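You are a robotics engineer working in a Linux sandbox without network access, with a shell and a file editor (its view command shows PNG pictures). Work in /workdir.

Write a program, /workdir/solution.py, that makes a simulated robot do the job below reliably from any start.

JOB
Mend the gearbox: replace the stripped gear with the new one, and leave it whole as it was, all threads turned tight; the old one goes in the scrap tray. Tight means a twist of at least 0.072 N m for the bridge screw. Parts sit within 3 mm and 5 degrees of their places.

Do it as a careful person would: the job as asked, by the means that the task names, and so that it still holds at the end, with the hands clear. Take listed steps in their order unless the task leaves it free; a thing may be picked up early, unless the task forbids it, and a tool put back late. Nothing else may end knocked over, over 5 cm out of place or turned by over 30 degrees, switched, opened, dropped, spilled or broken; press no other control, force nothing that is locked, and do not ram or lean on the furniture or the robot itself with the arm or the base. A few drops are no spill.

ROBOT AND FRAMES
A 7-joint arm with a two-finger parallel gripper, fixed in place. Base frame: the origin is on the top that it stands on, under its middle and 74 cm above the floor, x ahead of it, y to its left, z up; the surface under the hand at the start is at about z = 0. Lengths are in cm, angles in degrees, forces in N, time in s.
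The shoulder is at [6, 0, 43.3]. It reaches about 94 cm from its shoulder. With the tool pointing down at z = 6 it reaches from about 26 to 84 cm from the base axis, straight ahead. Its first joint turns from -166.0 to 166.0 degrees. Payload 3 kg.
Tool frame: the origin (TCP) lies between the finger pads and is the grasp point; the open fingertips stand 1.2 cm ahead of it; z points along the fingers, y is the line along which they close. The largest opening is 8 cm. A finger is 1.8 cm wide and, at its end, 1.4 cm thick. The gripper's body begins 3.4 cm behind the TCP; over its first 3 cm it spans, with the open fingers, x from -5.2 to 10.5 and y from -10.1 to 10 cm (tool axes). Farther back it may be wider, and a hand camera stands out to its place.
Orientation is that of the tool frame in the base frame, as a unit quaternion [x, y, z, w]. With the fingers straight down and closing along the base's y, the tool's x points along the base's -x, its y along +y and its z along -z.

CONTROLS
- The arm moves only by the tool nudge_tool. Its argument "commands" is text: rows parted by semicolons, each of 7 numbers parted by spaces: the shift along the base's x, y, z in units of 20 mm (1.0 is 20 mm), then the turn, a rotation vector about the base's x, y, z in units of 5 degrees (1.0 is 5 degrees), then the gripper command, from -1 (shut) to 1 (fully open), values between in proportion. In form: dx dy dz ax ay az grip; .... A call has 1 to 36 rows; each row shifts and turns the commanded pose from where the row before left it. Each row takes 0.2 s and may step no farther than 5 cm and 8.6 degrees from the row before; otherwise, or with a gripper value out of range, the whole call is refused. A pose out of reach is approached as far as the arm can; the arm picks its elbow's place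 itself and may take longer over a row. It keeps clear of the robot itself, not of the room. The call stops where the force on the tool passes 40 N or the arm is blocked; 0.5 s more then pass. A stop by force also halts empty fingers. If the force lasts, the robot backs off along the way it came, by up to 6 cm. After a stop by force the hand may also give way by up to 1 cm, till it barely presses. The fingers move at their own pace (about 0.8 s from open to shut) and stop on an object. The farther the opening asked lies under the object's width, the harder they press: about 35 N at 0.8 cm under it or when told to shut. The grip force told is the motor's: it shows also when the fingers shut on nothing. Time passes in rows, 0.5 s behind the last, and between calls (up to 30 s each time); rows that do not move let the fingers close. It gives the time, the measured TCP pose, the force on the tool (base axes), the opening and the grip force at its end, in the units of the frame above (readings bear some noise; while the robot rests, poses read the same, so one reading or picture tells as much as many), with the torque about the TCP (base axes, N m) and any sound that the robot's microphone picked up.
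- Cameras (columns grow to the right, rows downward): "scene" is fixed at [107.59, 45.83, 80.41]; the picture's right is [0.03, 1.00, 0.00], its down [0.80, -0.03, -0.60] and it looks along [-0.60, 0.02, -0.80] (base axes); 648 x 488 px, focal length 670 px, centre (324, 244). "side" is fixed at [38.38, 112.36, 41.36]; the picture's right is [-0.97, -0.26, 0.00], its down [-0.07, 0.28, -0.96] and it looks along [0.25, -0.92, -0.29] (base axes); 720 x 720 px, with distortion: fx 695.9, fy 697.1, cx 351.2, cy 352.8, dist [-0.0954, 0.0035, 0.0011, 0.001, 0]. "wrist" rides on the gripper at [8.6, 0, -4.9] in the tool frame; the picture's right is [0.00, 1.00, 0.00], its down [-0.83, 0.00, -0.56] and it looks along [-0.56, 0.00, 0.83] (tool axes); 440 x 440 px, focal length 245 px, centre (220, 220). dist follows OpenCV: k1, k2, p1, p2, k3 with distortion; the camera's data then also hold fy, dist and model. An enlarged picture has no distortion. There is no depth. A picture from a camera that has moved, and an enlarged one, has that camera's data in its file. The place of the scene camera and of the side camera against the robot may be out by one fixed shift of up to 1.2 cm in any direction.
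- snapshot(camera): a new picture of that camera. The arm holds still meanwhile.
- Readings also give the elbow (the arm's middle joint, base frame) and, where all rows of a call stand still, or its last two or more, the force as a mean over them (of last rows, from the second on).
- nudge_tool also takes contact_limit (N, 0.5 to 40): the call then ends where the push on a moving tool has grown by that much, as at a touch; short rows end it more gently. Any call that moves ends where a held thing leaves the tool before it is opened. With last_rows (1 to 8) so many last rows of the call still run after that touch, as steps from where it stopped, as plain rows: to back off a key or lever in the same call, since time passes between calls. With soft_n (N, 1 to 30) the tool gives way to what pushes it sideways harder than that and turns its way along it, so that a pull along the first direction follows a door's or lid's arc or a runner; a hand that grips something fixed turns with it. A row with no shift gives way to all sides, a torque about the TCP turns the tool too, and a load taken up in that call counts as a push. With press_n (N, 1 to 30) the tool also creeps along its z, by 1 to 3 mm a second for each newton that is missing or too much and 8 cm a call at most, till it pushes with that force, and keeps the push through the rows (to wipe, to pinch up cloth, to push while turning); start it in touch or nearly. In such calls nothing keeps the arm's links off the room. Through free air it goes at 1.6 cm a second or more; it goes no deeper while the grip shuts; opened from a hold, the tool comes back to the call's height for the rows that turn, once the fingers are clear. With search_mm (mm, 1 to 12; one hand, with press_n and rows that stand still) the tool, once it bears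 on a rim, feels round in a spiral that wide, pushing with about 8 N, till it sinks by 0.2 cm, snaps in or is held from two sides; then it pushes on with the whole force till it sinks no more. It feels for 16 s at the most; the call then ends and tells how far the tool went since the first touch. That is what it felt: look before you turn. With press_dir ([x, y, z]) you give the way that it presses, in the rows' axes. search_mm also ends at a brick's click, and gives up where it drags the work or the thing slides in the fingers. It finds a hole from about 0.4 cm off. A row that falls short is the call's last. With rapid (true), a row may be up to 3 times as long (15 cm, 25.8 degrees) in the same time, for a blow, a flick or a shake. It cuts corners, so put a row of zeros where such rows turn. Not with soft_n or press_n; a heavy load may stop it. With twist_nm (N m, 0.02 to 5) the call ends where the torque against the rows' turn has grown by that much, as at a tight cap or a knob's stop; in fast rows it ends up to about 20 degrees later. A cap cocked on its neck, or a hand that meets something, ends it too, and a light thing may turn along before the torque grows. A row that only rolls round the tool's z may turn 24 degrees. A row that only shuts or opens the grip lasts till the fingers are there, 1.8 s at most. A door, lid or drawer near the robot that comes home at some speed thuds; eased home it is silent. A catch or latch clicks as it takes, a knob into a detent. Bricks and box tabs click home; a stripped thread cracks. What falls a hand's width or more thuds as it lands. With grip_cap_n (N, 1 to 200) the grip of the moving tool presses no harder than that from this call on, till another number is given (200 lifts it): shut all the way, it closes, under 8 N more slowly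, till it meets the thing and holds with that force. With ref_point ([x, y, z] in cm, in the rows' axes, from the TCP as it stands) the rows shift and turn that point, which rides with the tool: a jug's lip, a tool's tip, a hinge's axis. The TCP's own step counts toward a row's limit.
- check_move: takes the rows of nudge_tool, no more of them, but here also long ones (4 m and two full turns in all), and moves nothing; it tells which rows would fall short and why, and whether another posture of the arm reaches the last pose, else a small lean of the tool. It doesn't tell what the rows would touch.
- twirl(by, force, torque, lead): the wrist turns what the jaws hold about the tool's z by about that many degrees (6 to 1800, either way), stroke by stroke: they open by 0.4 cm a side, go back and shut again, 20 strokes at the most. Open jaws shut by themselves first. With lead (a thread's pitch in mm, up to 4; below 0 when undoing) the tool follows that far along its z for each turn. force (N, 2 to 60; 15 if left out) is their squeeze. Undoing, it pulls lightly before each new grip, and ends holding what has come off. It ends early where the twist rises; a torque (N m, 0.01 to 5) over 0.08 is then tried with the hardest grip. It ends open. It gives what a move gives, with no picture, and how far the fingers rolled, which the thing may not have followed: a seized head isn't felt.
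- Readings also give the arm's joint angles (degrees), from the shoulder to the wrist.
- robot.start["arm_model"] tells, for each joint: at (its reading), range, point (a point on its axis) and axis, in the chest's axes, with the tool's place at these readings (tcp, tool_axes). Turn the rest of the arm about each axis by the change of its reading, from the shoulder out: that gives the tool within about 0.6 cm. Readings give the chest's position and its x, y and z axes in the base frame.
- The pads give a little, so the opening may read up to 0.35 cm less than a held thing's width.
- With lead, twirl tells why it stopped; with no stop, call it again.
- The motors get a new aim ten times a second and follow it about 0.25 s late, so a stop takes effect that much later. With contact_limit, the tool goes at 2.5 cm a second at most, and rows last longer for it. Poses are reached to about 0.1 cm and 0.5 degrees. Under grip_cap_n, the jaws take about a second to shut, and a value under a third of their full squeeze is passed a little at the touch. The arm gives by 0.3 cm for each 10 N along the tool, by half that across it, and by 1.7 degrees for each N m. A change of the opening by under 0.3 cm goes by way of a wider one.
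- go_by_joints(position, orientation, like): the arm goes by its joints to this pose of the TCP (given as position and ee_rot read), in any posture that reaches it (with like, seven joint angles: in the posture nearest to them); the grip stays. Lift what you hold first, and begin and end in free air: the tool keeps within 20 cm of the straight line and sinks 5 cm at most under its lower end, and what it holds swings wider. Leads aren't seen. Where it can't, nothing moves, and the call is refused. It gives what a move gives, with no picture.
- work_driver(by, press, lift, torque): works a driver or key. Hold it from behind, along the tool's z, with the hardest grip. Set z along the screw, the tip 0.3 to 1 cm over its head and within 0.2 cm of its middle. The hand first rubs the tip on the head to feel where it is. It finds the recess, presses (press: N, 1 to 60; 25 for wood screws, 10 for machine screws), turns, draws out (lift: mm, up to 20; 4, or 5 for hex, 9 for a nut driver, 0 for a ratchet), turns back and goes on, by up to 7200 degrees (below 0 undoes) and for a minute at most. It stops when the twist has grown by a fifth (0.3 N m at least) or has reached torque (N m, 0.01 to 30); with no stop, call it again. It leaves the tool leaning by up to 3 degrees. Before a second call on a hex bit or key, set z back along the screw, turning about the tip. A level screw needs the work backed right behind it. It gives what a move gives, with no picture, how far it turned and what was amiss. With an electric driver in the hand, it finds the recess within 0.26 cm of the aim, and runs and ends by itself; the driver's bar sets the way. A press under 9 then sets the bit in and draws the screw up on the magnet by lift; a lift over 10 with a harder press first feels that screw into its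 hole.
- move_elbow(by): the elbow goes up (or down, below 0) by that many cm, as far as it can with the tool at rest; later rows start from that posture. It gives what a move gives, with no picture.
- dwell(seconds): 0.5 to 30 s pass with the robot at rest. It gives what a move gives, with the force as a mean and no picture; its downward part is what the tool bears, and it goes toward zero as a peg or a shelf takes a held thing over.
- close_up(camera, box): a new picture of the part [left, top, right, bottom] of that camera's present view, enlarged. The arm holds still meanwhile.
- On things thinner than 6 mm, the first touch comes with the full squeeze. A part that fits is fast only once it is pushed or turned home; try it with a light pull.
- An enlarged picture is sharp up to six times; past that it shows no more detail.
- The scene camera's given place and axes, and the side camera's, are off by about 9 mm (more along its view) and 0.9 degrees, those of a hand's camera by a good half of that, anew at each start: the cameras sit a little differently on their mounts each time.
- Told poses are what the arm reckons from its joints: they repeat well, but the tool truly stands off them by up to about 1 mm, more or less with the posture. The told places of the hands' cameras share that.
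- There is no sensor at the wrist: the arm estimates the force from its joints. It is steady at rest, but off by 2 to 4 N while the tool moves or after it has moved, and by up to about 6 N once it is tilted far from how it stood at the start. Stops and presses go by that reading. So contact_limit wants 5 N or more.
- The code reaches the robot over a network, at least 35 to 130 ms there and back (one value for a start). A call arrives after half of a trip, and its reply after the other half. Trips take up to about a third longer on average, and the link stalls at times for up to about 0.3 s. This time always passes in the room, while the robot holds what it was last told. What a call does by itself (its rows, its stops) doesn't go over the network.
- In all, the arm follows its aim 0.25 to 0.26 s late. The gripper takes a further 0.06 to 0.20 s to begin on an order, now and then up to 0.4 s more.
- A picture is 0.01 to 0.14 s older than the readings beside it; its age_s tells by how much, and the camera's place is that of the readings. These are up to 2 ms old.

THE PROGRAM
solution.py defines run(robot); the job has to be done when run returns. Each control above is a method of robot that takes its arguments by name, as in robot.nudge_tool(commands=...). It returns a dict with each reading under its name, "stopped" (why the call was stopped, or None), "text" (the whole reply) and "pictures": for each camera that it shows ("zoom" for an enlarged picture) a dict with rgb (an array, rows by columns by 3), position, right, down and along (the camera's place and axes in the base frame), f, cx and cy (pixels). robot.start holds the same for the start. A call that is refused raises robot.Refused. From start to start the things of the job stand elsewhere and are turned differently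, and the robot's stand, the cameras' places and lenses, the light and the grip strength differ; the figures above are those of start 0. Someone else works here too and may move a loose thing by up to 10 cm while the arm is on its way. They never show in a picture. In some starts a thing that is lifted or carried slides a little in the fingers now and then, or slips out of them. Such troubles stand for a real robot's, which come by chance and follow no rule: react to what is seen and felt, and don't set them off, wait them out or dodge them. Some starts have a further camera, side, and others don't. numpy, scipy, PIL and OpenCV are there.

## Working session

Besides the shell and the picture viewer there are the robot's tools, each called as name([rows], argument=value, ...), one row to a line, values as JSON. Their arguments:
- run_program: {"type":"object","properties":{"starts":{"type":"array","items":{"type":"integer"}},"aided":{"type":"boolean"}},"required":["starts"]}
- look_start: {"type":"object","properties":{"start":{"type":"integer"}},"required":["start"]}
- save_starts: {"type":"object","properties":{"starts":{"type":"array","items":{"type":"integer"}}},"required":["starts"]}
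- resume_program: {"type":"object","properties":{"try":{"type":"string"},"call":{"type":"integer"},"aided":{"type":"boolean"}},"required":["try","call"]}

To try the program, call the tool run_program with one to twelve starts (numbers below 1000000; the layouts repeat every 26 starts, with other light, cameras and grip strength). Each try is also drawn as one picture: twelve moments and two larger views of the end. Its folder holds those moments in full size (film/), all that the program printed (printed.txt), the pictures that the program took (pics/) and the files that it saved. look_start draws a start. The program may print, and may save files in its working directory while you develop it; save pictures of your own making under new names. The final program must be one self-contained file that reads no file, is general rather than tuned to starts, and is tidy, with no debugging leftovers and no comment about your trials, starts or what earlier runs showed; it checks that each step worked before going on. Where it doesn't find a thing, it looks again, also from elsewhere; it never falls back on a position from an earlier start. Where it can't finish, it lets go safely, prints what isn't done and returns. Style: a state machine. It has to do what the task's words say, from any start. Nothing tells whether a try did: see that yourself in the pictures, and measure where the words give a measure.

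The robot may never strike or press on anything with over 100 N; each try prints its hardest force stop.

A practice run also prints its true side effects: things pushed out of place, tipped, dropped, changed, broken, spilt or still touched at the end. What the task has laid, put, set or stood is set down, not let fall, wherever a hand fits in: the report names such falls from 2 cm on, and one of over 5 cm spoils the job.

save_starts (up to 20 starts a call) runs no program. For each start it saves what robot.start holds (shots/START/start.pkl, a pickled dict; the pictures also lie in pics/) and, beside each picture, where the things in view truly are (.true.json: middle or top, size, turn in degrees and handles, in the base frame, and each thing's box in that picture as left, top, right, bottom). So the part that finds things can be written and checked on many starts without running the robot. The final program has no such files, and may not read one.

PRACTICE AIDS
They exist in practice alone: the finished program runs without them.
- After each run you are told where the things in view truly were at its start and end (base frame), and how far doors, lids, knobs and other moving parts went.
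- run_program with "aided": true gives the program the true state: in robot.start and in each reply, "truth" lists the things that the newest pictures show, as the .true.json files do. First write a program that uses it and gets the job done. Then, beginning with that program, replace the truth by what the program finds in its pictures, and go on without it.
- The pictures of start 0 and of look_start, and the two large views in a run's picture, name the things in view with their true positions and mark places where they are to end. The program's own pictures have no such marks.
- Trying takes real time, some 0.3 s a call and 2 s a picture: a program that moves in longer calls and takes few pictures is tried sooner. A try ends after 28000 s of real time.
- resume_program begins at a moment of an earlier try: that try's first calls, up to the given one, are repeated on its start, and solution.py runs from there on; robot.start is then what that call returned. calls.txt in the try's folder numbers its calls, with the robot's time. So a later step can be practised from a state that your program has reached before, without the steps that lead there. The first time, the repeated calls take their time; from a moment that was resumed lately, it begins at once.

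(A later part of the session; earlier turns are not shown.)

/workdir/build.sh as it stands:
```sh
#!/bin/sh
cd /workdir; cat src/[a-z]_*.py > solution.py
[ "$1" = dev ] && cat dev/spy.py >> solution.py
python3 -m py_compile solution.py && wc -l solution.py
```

View /workdir/dev/m1.png

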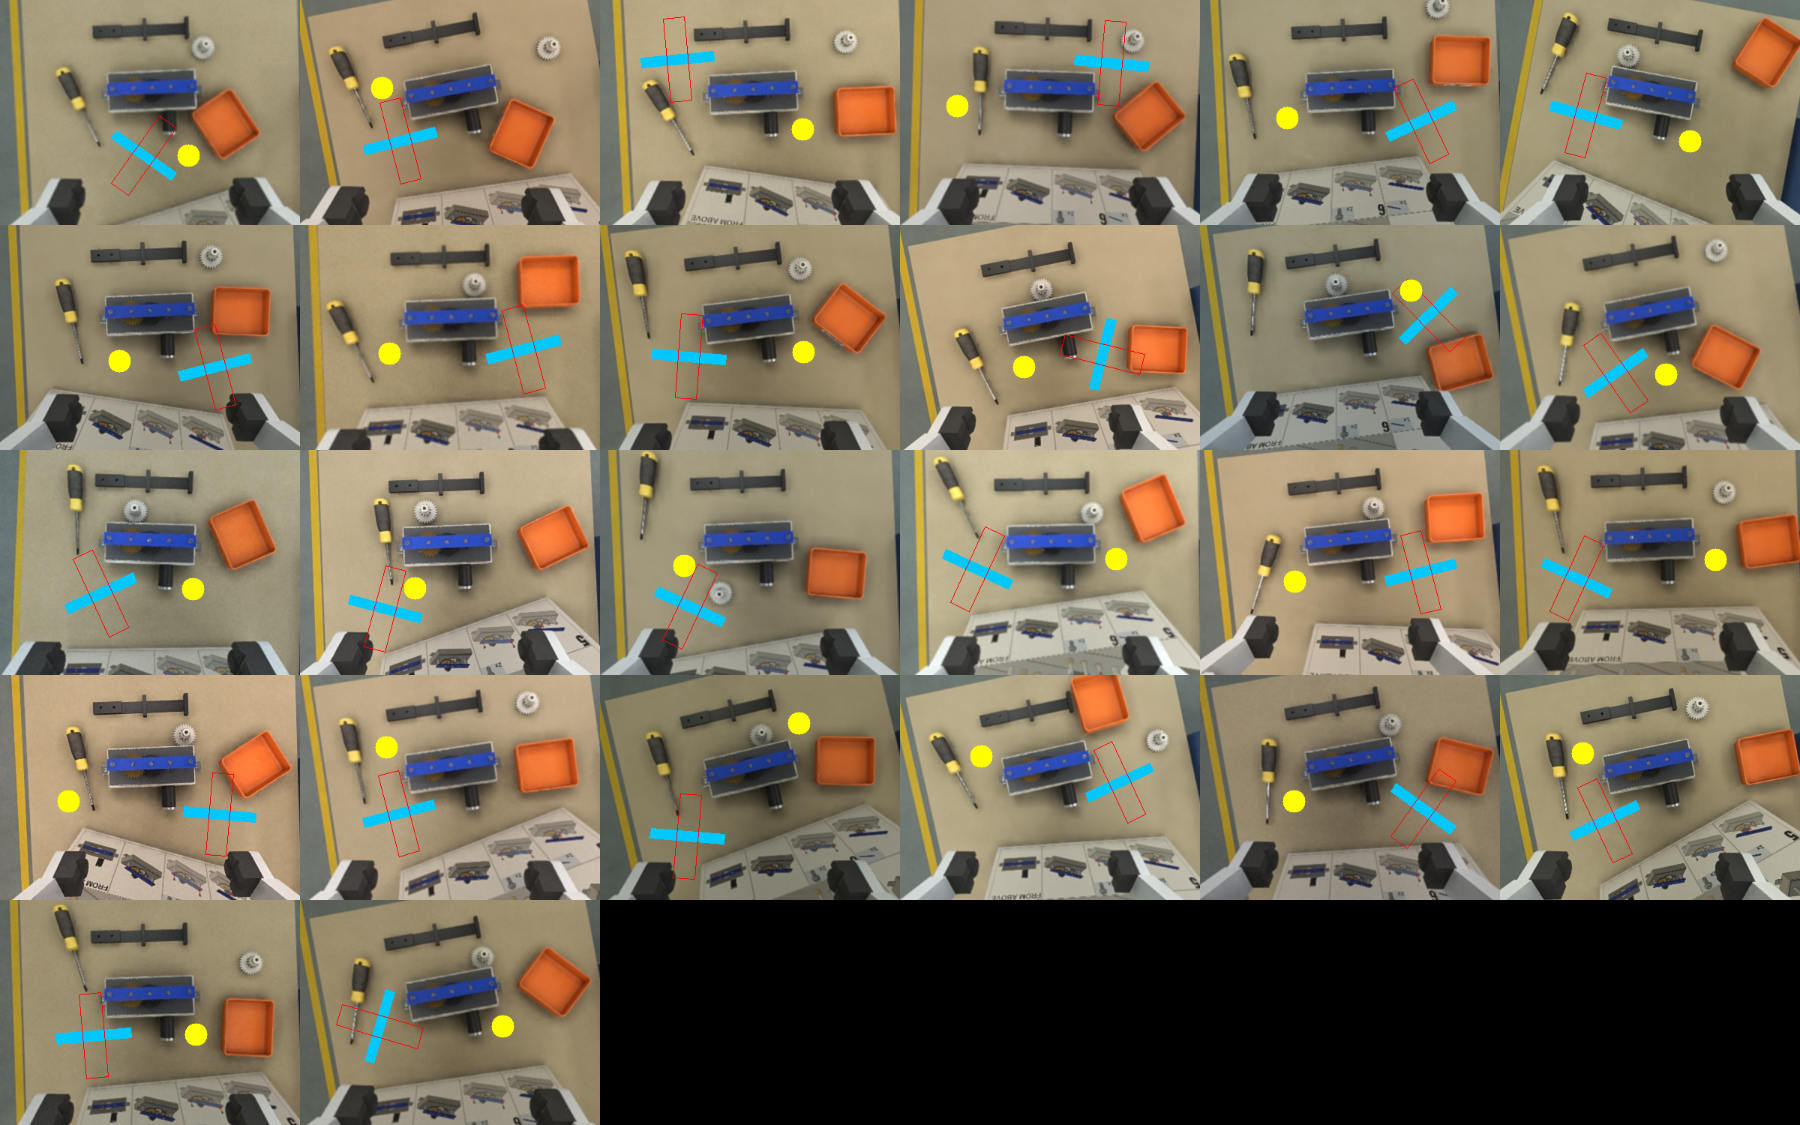

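```bash
cd /workdir && ./build.sh && wc -l solution.py && cat src/a_head.py src/b_arm.py
```

```text
1148 solution.py
1148 solution.py
"""Replace the stripped gear of a gearbox with the new one and close the gearbox again.

Lengths are in cm, angles in degrees, forces in N.  The gearbox's own frame has its origin on
the table under the middle shaft and its x along the bridge, toward the brass gear.
"""
from collections import Counter

import cv2
import numpy as np
from scipy import ndimage
from scipy.optimize import least_squares, minimize
from scipy.spatial import ConvexHull
from scipy.spatial.transform import Rotation

UP = np.array([0.0, 0.0, 1.0])
SHOULDER = np.array([6.0, 0.0, 0.0])
FINGERTIP = 1.23        # how far the fingertips stand ahead of the TCP
FINGER_WIDTH = 1.8


def unit(angle):
    """The level direction with this heading."""
    return np.array([np.cos(np.radians(angle)), np.sin(np.radians(angle)), 0.0])


def bearing(vector):
    return float(np.degrees(np.arctan2(vector[1], vector[0])))


def wrap(angle, period=360.0):
    return (angle + period / 2) % period - period / 2


def turn(vector):
    """The rotation matrix of a rotation vector in degrees."""
    return Rotation.from_rotvec(np.radians(vector)).as_matrix()


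def at_height(point, z):
    return np.array([point[0], point[1], z], float)


def tool_axes(heading, lean=(0.0, 0.0, 0.0)):
    """The tool pointing down with its camera toward heading, its fingers leaning along lean."""
    x = unit(heading)
    return turn(np.cross(lean, UP)) @ np.column_stack([x, np.cross(-UP, x), -UP])


def attitude(axes):
    """The heading and the lean that give these tool axes."""
    fingers = axes[:, 2]
    lean = unit(bearing(fingers)) * np.degrees(np.arccos(min(1.0, -fingers[2])))
    return bearing((turn(np.cross(lean, UP)).T @ axes)[:, 0]), lean


def reach(point):
    return float(np.hypot(*(point - SHOULDER)[:2]))


def lean_to_reach(point):
    """How far the fingers have to lean outward to get at a point near the table."""
    return float(np.clip(2.2 * (reach(point) - 75.0), 0.0, 30.0))


class Arm:
    """Turns goals into rows and keeps track of the commanded pose.

    Headings are not wrapped: the wrist's roll covers ROLL_RANGE, counted from the arm's bearing.
    """

    ROLL_RANGE = (70.0, 382.0)

    def __init__(self, robot):
        self.robot = robot
        self.aim, self.heading, self.lean = np.zeros(3), 0.0, np.zeros(3)
        self.width = robot.start["opening"]
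        self.read(robot.start)
        self.adopt()

    def read(self, reply):
        self.reply = reply
        self.position = np.array(reply["position"], float)
        self.axes = Rotation.from_quat(reply["ee_rot"]).as_matrix()
        self.opening = reply["opening"]
        self.force = np.array(reply.get("mean force", reply["wrist_force"]), float)
        return reply

    def adopt(self, share=1.0):
        """Take the measured pose, or a share of its difference, as the commanded one."""
        heading, lean = attitude(self.axes)
        rough = bearing(self.position - SHOULDER) + 180.0 - self.reply["joint angles"][6]
        self.heading += share * (rough + wrap(heading - rough) - self.heading)
        self.aim = self.aim + share * (self.position - self.aim)
        self.lean = self.lean + share * (lean - self.lean)

    @property
    def pose(self):
        return Pose(self.position, self.axes)

    def headings(self, point, heading, period=360.0):
        """The equivalents of a heading that the wrist reaches at point, most central first."""
        low, high = np.add(self.ROLL_RANGE, bearing(point - SHOULDER))
        first = low + (heading - low) % period
        return sorted(np.arange(first, high, period), key=lambda h: abs(h - (low + high) / 2))

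    def row(self, shift=(0, 0, 0), spin=(0, 0, 0)):
        numbers = [*np.divide(shift, 2.0), *np.divide(spin, 5.0), np.clip(self.width / 4 - 1, -1, 1)]
        return " ".join(f"{number:.5f}" for number in numbers)

    def plan(self, point=None, heading=None, lean=None, width=None, step=3.0, spin=8.0, hold=0):
        """The rows that lead to a pose, which becomes the commanded one."""
        point = self.aim if point is None else np.array(point, float)
        heading = self.heading if heading is None else heading
        lean = self.lean if lean is None else np.array(lean, float)
        self.width = self.width if width is None else width
        angle = np.hypot(heading - self.heading, np.linalg.norm(lean - self.lean))
        count = int(max(1, np.ceil(np.linalg.norm(point - self.aim) / step), np.ceil(angle / spin)))
        rows, axes = [], tool_axes(self.heading, self.lean)
        for part in np.arange(1, count + 1) / count:
            goal = tool_axes(self.heading + part * (heading - self.heading),
                             self.lean + part * (lean - self.lean))
            rows.append(self.row((point - self.aim) / count,
                                 Rotation.from_matrix(goal @ axes.T).as_rotvec(degrees=True)))
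            axes = goal
        self.aim, self.heading, self.lean = point.copy(), heading, lean
        return rows + [self.row()] * hold

    def call(self, control, **arguments):
        """Run a control; False if it was refused or cut short."""
        try:
            reply = self.read(control(**arguments))
        except self.robot.Refused:
            return False
        return not reply["stopped"] and "out of reach" not in reply["text"]

    def send(self, rows, **options):
        for first in range(0, len(rows), 36):
            if not self.call(self.robot.nudge_tool, commands="; ".join(rows[first:first + 36]), **options):
                self.adopt()
                return False
        return True

    def move(self, point=None, heading=None, lean=None, width=None, step=3.0, spin=8.0, hold=0,
             **options):
        return self.send(self.plan(point, heading, lean, width, step, spin, hold), **options)

    def settle(self):
        """In free air, take out what the last move has left beyond its usual scatter."""
        point, heading, lean = self.aim, self.heading, self.lean
        for _ in range(3):
            off_axes = Rotation.from_matrix(self.axes @ tool_axes(heading, lean).T).magnitude()
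            if np.linalg.norm(self.position - point) < 0.1 and np.degrees(off_axes) < 0.6:
                break
            self.adopt(0.6)
            if not self.move(point, heading, lean):
                return False
        return True

    def swing(self, point, heading, lean):
        """Go to a pose high in free air by the joints, ending with the elbow upright."""
        outward = bearing(point - SHOULDER)
        upright = [outward, 0.0, 0.0, 140.0, 0.0, 10.0, outward + 180.0 - heading]
        arrived = self.call(self.robot.go_by_joints, position=point.tolist(), like=np.array(upright).tolist(),
                            orientation=Rotation.from_matrix(tool_axes(heading, lean)).as_quat().tolist())
        self.adopt()
        return arrived
```

```bash
cd /workdir && cat src/c_vision.py
```

```text
# ---------------------------------------------------------------- the parts

BRIDGE_HALF = np.array([9.0, 1.2])     # half its length and width
BRIDGE_THICK = 0.6
BRIDGE_SEAT = 7.4                      # height of the posts
SCREW_SPAN = 7.9                       # from the middle shaft to a screw
SHAFT_SPAN = 3.8                       # from the middle shaft to an outer one
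SHAFT_TOP = 8.2
WHEEL_TEETH, WHEEL_RADIUS, WHEEL_THICK = 26, 2.8, 0.8
PINION_TEETH, PINION_RADIUS, PINION_TOP = 12, 1.4, 2.2
WHEEL_PITCH, PINION_PITCH = 360.0 / WHEEL_TEETH, 360.0 / PINION_TEETH
HOUSING_HALF, HOUSING_TOP = (10.0, 4.5), 4.1
LITTER_HEIGHT = 3.2                    # of the other things that lie on the table
TRAY_HEIGHT, TRAY_FLOOR = 2.8, 0.4


class Part:
    """A loose part: how high above its underside the fingertips take it, how wide it is there,
    its seat in the gearbox, the turn after which it looks the same, and the ranges of its tints
    against the table's."""

    def __init__(self, name, tip, width, seat, symmetry, colour=None):
        self.name, self.tip, self.width, self.seat = name, tip, width, np.array(seat, float)
        self.symmetry, self.colour = symmetry, colour


BRIDGE = Part("bridge", 0.1, 2.35, (0, 0, BRIDGE_SEAT), 180.0)
BRASS = Part("brass gear", 0.97, 2.16, (SHAFT_SPAN, 0, 5.3), WHEEL_PITCH,
             ((0.04, 0.3), (0.22, 0.9), (-1.2, 0.6)))
OLD = Part("stripped gear", 2.3, 1.5, (0, 0, 4.2), 180.0, ((-0.14, 0.3), (-0.3, -0.03), (-1.7, -0.55)))
NEW = Part("new gear", 2.3, 1.5, (0, 0, 4.2), 180.0, ((-0.12, -0.02), (-0.24, -0.08), (-0.45, 0.8)))


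class Pose:
    """A part's place (the middle of its underside) and its axes."""

    def __init__(self, origin, axes):
        self.origin, self.axes = np.array(origin, float), np.array(axes, float)

    @classmethod
    def level(cls, origin, yaw):
        return cls(origin, turn(yaw * UP))

    @property
    def yaw(self):
        return bearing(self.axes[:, 0])

    @property
    def tilt(self):
        return float(np.degrees(np.arccos(np.clip(self.axes[2, 2], -1, 1))))

    def __call__(self, points):
        """Points of the part's own frame in the outer frame."""
        return np.asarray(points, float) @ self.axes.T + self.origin

    def local(self, points):
        return (np.asarray(points, float) - self.origin) @ self.axes

    def __matmul__(self, other):
        return Pose(self(other.origin), self.axes @ other.axes)

    def inverse(self):
        return Pose(-self.origin @ self.axes, self.axes.T)

    def moved(self, shift=(0, 0, 0), spin=(0, 0, 0)):
        """Shifted along and turned about its own axes."""
        return self @ Pose(shift, turn(spin))


# ---------------------------------------------------------------- pictures

class View:
    """A picture with its camera, whose told pose is corrected by mount (in its own axes) and by
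    shift (in the base frame)."""

    def __init__(self, picture, mount=np.zeros(6), shift=np.zeros(3)):
        self.rgb = cv2.GaussianBlur(np.asarray(picture["rgb"], np.float32), (0, 0), 0.6)
        told = np.column_stack([picture["right"], picture["down"], picture["along"]])
        self.told = Pose(picture["position"] + shift, Rotation.from_matrix(told).as_matrix())
        self.focal = picture["f"]
        self.centre = np.array([picture["cx"], picture["cy"]]) - 0.5
        self.correct(mount)

    def correct(self, mount):
        self.camera = self.told.moved(mount[:3], mount[3:])

    def project(self, points):
        local = self.camera.local(points)
        return local[..., :2] / np.maximum(local[..., 2:], 1e-3) * self.focal + self.centre

    def on_plane(self, pixels, z):
        """Where the rays of these pixels meet the level plane at z."""
        flat = (np.asarray(pixels, float) - self.centre) / self.focal
        rays = np.concatenate([flat, np.ones_like(flat[..., :1])], -1) @ self.camera.axes.T
        drop = np.minimum(rays[..., 2:], -1e-3)
        return self.camera.origin + rays * (z - self.camera.origin[2]) / drop

    def shows(self, pixels, margin=1.0):
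        size = np.array(self.rgb.shape[1::-1]) - 1
        return np.all((pixels >= margin) & (pixels <= size - margin), axis=-1)

    def scale(self, point):
        """Pixels per cm at a point."""
        return self.focal / self.camera.local(point)[2]

    def blue(self):
        red, green, blue = np.moveaxis(self.rgb, -1, 0)
        return blue - (red + green) / 2

    def tints(self):
        """Redness, yellowness and brightness, as logarithms."""
        red, green, blue = np.moveaxis(np.log(self.rgb + 6.0), -1, 0)
        return (cv2.GaussianBlur(red - green, (0, 0), 0.8), cv2.GaussianBlur(green - blue, (0, 0), 0.8),
                np.log(self.rgb.mean(-1) + 6.0))


class Eye:
    """The wrist camera."""

    def __init__(self, robot, arm):
        self.robot, self.arm = robot, arm
        self.mount, self.shift = np.zeros(6), np.zeros(3)
        self.wide = View(robot.start["pictures"]["wrist"])
        self.place = arm.pose.inverse() @ self.wide.told

    def look(self, middle=None, radius=None):
        """The whole view, or an enlarged one of a ball."""
        size = len(self.wide.rgb)
        corner, side = np.zeros(2), size
        if middle is not None:
            self.wide.told = self.arm.pose @ self.place
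            self.wide.correct(self.mount)
            side = min(size, 2.4 * radius * self.wide.scale(middle))
            corner = np.clip(self.wide.project(middle) - side / 2, 0, size - side)
        box = [int(value) for value in (*corner, *(corner + side))]
        return View(self.robot.close_up(camera="wrist", box=box)["pictures"]["zoom"],
                    self.mount, self.shift)


def sample(image, pixels):
    return ndimage.map_coordinates(image, [pixels[..., 1], pixels[..., 0]], order=1, mode="nearest")


def blobs(mask, least):
    """The pixels (column, row) of each connected patch of a mask."""
    count, labels, stats, _ = cv2.connectedComponentsWithStats(mask.astype(np.uint8))
    return [np.argwhere(labels == label)[:, ::-1] for label in range(1, count)
            if stats[label, cv2.CC_STAT_AREA] >= least]


def rectangle(points):
    """Middle, heading of the long side, length and width of the least rectangle round points."""
    middle, (length, width), angle = cv2.minAreaRect(points[:, :2].astype(np.float32))
    if length < width:
        length, width, angle = width, length, angle + 90
    return at_height(middle, 0.0), angle, length, width


# ---------------------------------------------------------------- the bridge

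def spot_bridges(view, z):
    """Rough poses of the blue bars that match the bridge lying at z, the best match first."""
    blue = view.blue()
    mask = (blue > 25) & (blue > 0.42 * view.rgb[..., 2])
    mask = cv2.morphologyEx(mask.astype(np.uint8), cv2.MORPH_CLOSE, np.ones((3, 3), np.uint8))
    found = []
    for pixels in blobs(mask, 120):
        points = view.on_plane(pixels, z + BRIDGE_THICK / 2)
        middle, yaw, length, width = rectangle(points)
        misfit = abs(length - 2 * BRIDGE_HALF[0] - 0.3) + 2 * abs(width - 2 * BRIDGE_HALF[1] - 0.4)
        if misfit < 3.0 and np.linalg.norm(middle - SHOULDER) < 95:
            found.append((misfit, Pose.level(at_height(middle, z), yaw)))
    return [pose for _, pose in sorted(found, key=lambda item: item[0])]


def bridge_outline(view, pose, reach):
    """Pair points of the bridge's outline with the blue edges within reach (cm) of them.

    Gives the points (bridge frame), the edges' pixels, their normals and the share that was found.
    """
    corners = np.array([[x * BRIDGE_HALF[0], y * BRIDGE_HALF[1], z]
                        for x in (-1, 1) for y in (-1, 1) for z in (0.0, BRIDGE_THICK)])
    flat = view.project(pose(corners))
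    hull = ConvexHull(flat).vertices
    points, normals = [], []
    for first, second in zip(hull, np.roll(hull, -1)):
        length = np.linalg.norm(corners[second] - corners[first])
        if length > 1.0:
            parts = np.linspace(0.25 / length, 1 - 0.25 / length, 40 if length > 5 else 14)[:, None]
            along = (flat[second] - flat[first]) / np.linalg.norm(flat[second] - flat[first])
            points.append(corners[first] + parts * (corners[second] - corners[first]))
            normals.append(np.tile([along[1], -along[0]], (len(parts), 1)))
    points, normals = np.concatenate(points), np.concatenate(normals)
    pixels = view.project(pose(points))
    span = max(3.0, reach * view.scale(pose.origin))
    offsets = np.arange(-span - 3, span + 3.01, 0.5)
    profiles = sample(view.blue(), pixels[:, None] + offsets[:, None] * normals[:, None])
    drops = profiles[:, :-4] - profiles[:, 4:]
    inner, outer = profiles[:, :-12], profiles[:, 12:]
    real = (inner > 25) & (outer < 0.35 * inner)
    best = np.argmax(np.where(real, drops[:, 4:-4], -1), axis=1)
    rows = np.arange(len(points))
    near = best[:, None] + 4 + np.arange(-4, 5)
    weights = np.maximum(drops[rows[:, None], near], 1e-3) ** 2
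    edges = pixels + normals * ((weights * offsets[near + 2]).sum(1) / weights.sum(1))[:, None]
    good = real[rows, best] & view.shows(edges, 3.0)
    return points[good], edges[good], normals[good], good.mean()


def fit_bridge(views, posed, spreads, reaches=(1.0, 0.4, 0.15, 0.15)):
    """Fit numbers, each within about its spread of zero, so that the bridge posed(numbers)
    matches its outline in all views.  Gives them and the share of the outline that agrees."""
    numbers = np.zeros(len(spreads))
    for reach in reaches:
        pose = posed(numbers)
        pairs = [bridge_outline(view, pose, reach) for view in views]

        def gaps(trial):
            pose = posed(trial)
            return np.concatenate([((view.project(pose(points)) - edges) * normals).sum(1)
                                   for view, (points, edges, normals, _) in zip(views, pairs)])

        numbers = least_squares(lambda trial: np.append(gaps(trial), trial / spreads), numbers,
                                loss="soft_l1" if reach > 0.3 else "cauchy", x_scale=spreads).x
    final = gaps(numbers)
    agree = np.mean([pair[3] for pair in pairs]) * (np.abs(final) < 1.5).mean() if len(final) else 0.0
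    return numbers, agree


def locate_bridge(views, rough):
    """The pose of the bridge lying level near a rough one, or None."""
    def posed(numbers):
        return rough.moved([*numbers[:2], 0.0], numbers[2] * UP)

    numbers, agree = fit_bridge(views, posed, np.array([2.0, 2.0, 10.0]))
    return posed(numbers) if agree > 0.6 else None


def calibrate(views, rough):
    """The camera's mount and the bridge's pose from views all round it, or None."""
    def posed(numbers):
        for view in views:
            view.correct(numbers[3:])
        return rough.moved([*numbers[:2], 0.0], numbers[2] * UP)

    numbers, agree = fit_bridge(views, posed, np.array([2.0, 2.0, 10.0] + [1.0] * 6),
                                reaches=(1.8, 1.0, 0.4, 0.15, 0.15))
    return (numbers[3:], posed(numbers)) if agree > 0.7 else None
```

```bash
cd /workdir && cat src/d_table.py
```

```text
# ---------------------------------------------------------------- the table and the gears

def disc(radius, cell):
    steps = np.arange(-round(radius / cell), round(radius / cell) + 1) * cell
    return steps[:, None] + 1j * steps[None]


def without_specks(mask, least):
    labels, _ = ndimage.label(mask, np.ones((3, 3)))
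    return mask & (np.bincount(labels.ravel())[labels] >= least)


def box_points(xs, ys, z):
    """Points about 1 cm apart over a level rectangle."""
    across = [np.linspace(low, high, int(np.ceil(high - low)) + 1) for low, high in (xs, ys)]
    return np.array([[x, y, z] for x in across[0] for y in across[1]])


HAND = np.concatenate([box_points((-2.6, 2.6), (-10.2, 10.2), -3.4),      # its underside
                       box_points((-5.4, -2.6), (-3.0, 3.0), -5.0),
                       box_points((2.6, 11.0), (-2.0, 2.0), -5.0)])


def grip_pose(part, place, heading, slant=0.0):
    """The tool's pose for a part standing at place, the fingers leaning toward the camera by slant."""
    axes = tool_axes(heading, slant * unit(heading))
    tips = place + (part.tip + FINGER_WIDTH / 2 * np.sin(np.radians(slant))) * UP
    return Pose(tips - FINGERTIP * axes[:, 2], axes)


class TableMap:
    """The table round the gearbox as a view from above shows it, in cells along the gearbox's axes."""

    CELL = 0.25
    X, Y = np.meshgrid(np.arange(-44.0, 44.0, CELL), np.arange(-34.0, 34.0, CELL), indexing="ij")

    def __init__(self, view, gearbox):
        self.view, self.gearbox = view, gearbox
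        self.points = gearbox(np.stack([self.X, self.Y, 0 * self.X], -1))
        self.seen = view.shows(view.project(self.points))
        self.table = np.zeros(3)
        cells = self.colours(0.0)[:, self.seen & self.within(26.0, 19.0)]
        self.table = np.median(cells[:, np.abs(cells[1] - np.median(cells[1])) < 0.08], axis=1)
        taken = self.taken()
        self.room = self.distance(taken)
        self.inland = self.distance(self.distance(~taken) > 7.5) - 7.5
        self.open = ((self.inland > 1.0) & ~self.within(*HOUSING_HALF)).astype(float)
        self.heights = np.max([LITTER_HEIGHT * (self.room < 1.0),
                               HOUSING_TOP * self.within(*np.add(HOUSING_HALF, 1.0)),
                               (BRASS.seat[2] + WHEEL_THICK) * self.within(7.5, WHEEL_RADIUS + 1.0),
                               SHAFT_TOP * self.within(*(BRIDGE_HALF + 1.0))], axis=0)

    def within(self, half_length, half_width):
        return (np.abs(self.X) <= half_length) & (np.abs(self.Y) <= half_width)

    def distance(self, mask):
        return ndimage.distance_transform_edt(~mask) * self.CELL

    def at(self, layer, points):
        """A layer's values under points of the base frame."""
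        local = self.gearbox.local(points)
        return sample(layer, (local[..., 1::-1] - [self.Y[0, 0], self.X[0, 0]]) / self.CELL)

    def colours(self, z):
        """Redness, yellowness and brightness, against the table's, of what lies at height z."""
        pixels = self.view.project(self.points + z * UP)
        return np.array([sample(image, pixels) - table
                         for image, table in zip(self.view.tints(), self.table)])

    def taken(self):
        """The cells that are not seen to be bare table."""
        red, yellow, bright = self.colours(0.0)
        lines = np.abs(bright - cv2.medianBlur(bright.astype(np.float32), 5)) > 0.1
        odd = (np.abs(red) > 0.06) | (np.abs(yellow) > 0.085) | (np.abs(bright + 0.15) > 0.5) | lines
        return ~without_specks(~without_specks(odd, 6) & self.seen, 800)

    def crowding(self, points):
        """How badly the hand's points come near the things on the table or reach beyond it."""
        low = np.maximum(self.at(self.heights, points) + 0.7 - points[..., 2], 0.0)
        beyond = np.clip(1.5 - self.at(self.inland, points), 0.0, 3.0)
        return low.sum(-1) + 0.1 * beyond.sum(-1)

    def parking(self, part, start):
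        """The best free place near the gearbox to set a part down, and the tool's heading there,
        which is start to begin with; or None."""
        if part is BRIDGE:
            outline = box_points((-BRIDGE_HALF[0], BRIDGE_HALF[0]), (-BRIDGE_HALF[1], BRIDGE_HALF[1]), 0)
        else:
            outline = np.array([WHEEL_RADIUS * unit(angle) for angle in range(0, 360, 20)])
        outline = np.concatenate([outline, box_points((-1, 1), (-3.5, 3.5), 0)])
        places = self.points[(self.room > 3.5) & (self.inland > 5.0)][::23]
        places = places[[40.0 < reach(place) < 73.0 for place in places]]
        reaches = np.array([reach(place) for place in places])
        headings = bearing(self.gearbox.origin - SHOULDER) + np.arange(105.0, 350.0, 10.0)
        best = (np.inf, None)
        for heading in headings if len(places) else []:
            tool = grip_pose(part, np.zeros(3), heading)
            room = self.at(self.room, places[:, None] + tool(outline)).min(1)
            way = np.maximum(np.linalg.norm(places - self.gearbox.origin, axis=1), 0.4 * abs(heading - start))
            cost = (2 * np.maximum(2.2 - room, 0.0) + self.crowding(places[:, None] + tool(HAND))
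                    + 0.3 * np.maximum(9.0 - self.at(self.inland, places), 0.0)
                    + 0.1 * np.maximum(reaches - 66.0, 0.0) + 0.1 * way + np.where(room > 0.8, 0.0, np.inf))
            if cost.min() < best[0]:
                best = (cost.min(), (places[np.argmin(cost)], heading))
        return best[1]

    def block(self, place):
        """Note that something lies at a place that looked free."""
        self.room = np.minimum(self.room, np.linalg.norm(self.points - at_height(place, 0.0), axis=-1) - 4.0)

    def spot_gears(self, gear):
        """Where round patches of this gear's colour lie on the table, the best match first."""
        colours = self.colours(WHEEL_THICK)
        low, high = np.array(gear.colour).T[..., None, None]
        mask = (np.all((colours > low) & (colours < high), axis=0) & self.seen).astype(np.float32)
        radius = np.abs(disc(4.5, self.CELL))
        face, ring = radius < 2.3, (radius > 3.3) & (radius < 4.5)
        score = cv2.filter2D(mask, -1, face / face.sum() - ring / ring.sum()) * self.open
        found = []
        while score.max() > 0.45 and len(found) < 4:
            best = self.points[np.unravel_index(np.argmax(score), score.shape)]
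            score[np.linalg.norm(self.points - best, axis=-1) < 5.0] = 0.0
            found.append(best)
        return found


def spot_tray(view, near):
    """The middle of the orange tray's floor, or None if too little of the tray shows."""
    cell = 0.25
    flat = disc(45.0, cell)
    points = at_height(near, TRAY_HEIGHT / 2) + np.stack([flat.real, flat.imag, 0 * flat.real], -1)
    pixels = view.project(points)
    red, yellow, _ = view.tints()
    orange = (sample(red, pixels) > 0.42) & (sample(yellow, pixels) > 0.3) & view.shows(pixels)
    outline = np.zeros(orange.shape, np.uint8)
    for cells in sorted(blobs(ndimage.binary_opening(orange), 400), key=len)[-1:]:
        cv2.fillConvexPoly(outline, cv2.convexHull(cells.astype(np.int32)), 1)
    room = ndimage.distance_transform_edt(outline) * cell
    if not 4.0 < room.max() < 8.0:
        return None
    return at_height(points[room > room.max() - 0.5].mean(0), TRAY_FLOOR)


def find_teeth(view, image, middle, count, radius, reach):
    """Look for a level ring of teeth with these tips, bright in image, within reach of middle.

    Gives its middle, the heading of one tooth, and how clearly (0 to 1) the teeth stand out.
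    """
    cell = 0.04
    kernel, flat = disc(radius, cell), disc(radius + reach, cell)
    ring = (np.abs(kernel) > radius - 0.38) & (np.abs(kernel) < radius - 0.08)
    points = middle + np.stack([flat.real, flat.imag, 0 * flat.real], -1)
    patch = sample(image, view.project(points)).astype(float)

    def mean(values, weights):
        edge = len(kernel) // 2
        return cv2.filter2D(values, -1, weights * ring / ring.sum())[edge:-edge, edge:-edge]

    wave = np.exp(1j * count * np.angle(kernel))
    match = mean(patch, wave.real) + 1j * mean(patch, wave.imag)
    best = np.unravel_index(np.argmax(np.abs(match)), match.shape)
    peak = np.maximum(np.abs(match) - 0.9 * np.abs(match[best]), 0.0)
    offset = (np.array(ndimage.center_of_mass(peak)) - len(match) // 2) * cell
    spread = np.sqrt(2 * max(mean(patch ** 2, 1.0)[best] - mean(patch, 1.0)[best] ** 2, 1e-4))
    return (middle + at_height(offset, 0.0), np.degrees(np.angle(match[best])) / count,
            2 * np.abs(match[best]) / spread)




def locate_gear(view, gear, rough):
    """The pose of a gear lying near a rough place, or None.  Its x runs through a gap of the
    wheel and, for the new gear, through a tooth of the pinion too."""
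    top, tints = rough + WHEEL_THICK * UP, view.tints()
    face = view.project([top + radius * unit(angle) for radius in (1.7, 2.0) for angle in range(0, 360, 10)])
    unlike = np.linalg.norm([(tint - np.median(sample(tint, face))) / spread
                             for tint, spread in zip(tints, (0.3, 0.3, 1.0))], axis=0)
    middle, tooth, clear = find_teeth(view, -np.tanh(unlike), top, WHEEL_TEETH, WHEEL_RADIUS, 2.0)
    gaps = tooth + WHEEL_PITCH * (np.arange(WHEEL_TEETH // 2) + 0.5)
    if gear is NEW:
        _, tooth, _ = find_teeth(view, tints[2], at_height(middle, rough[2] + PINION_TOP),
                                 PINION_TEETH, PINION_RADIUS, 0.08)
    yaw = gaps[np.argmin(np.abs(wrap(gaps - tooth, PINION_PITCH)))]
    return Pose.level(at_height(middle, rough[2]), yaw) if clear > 0.4 else None
```

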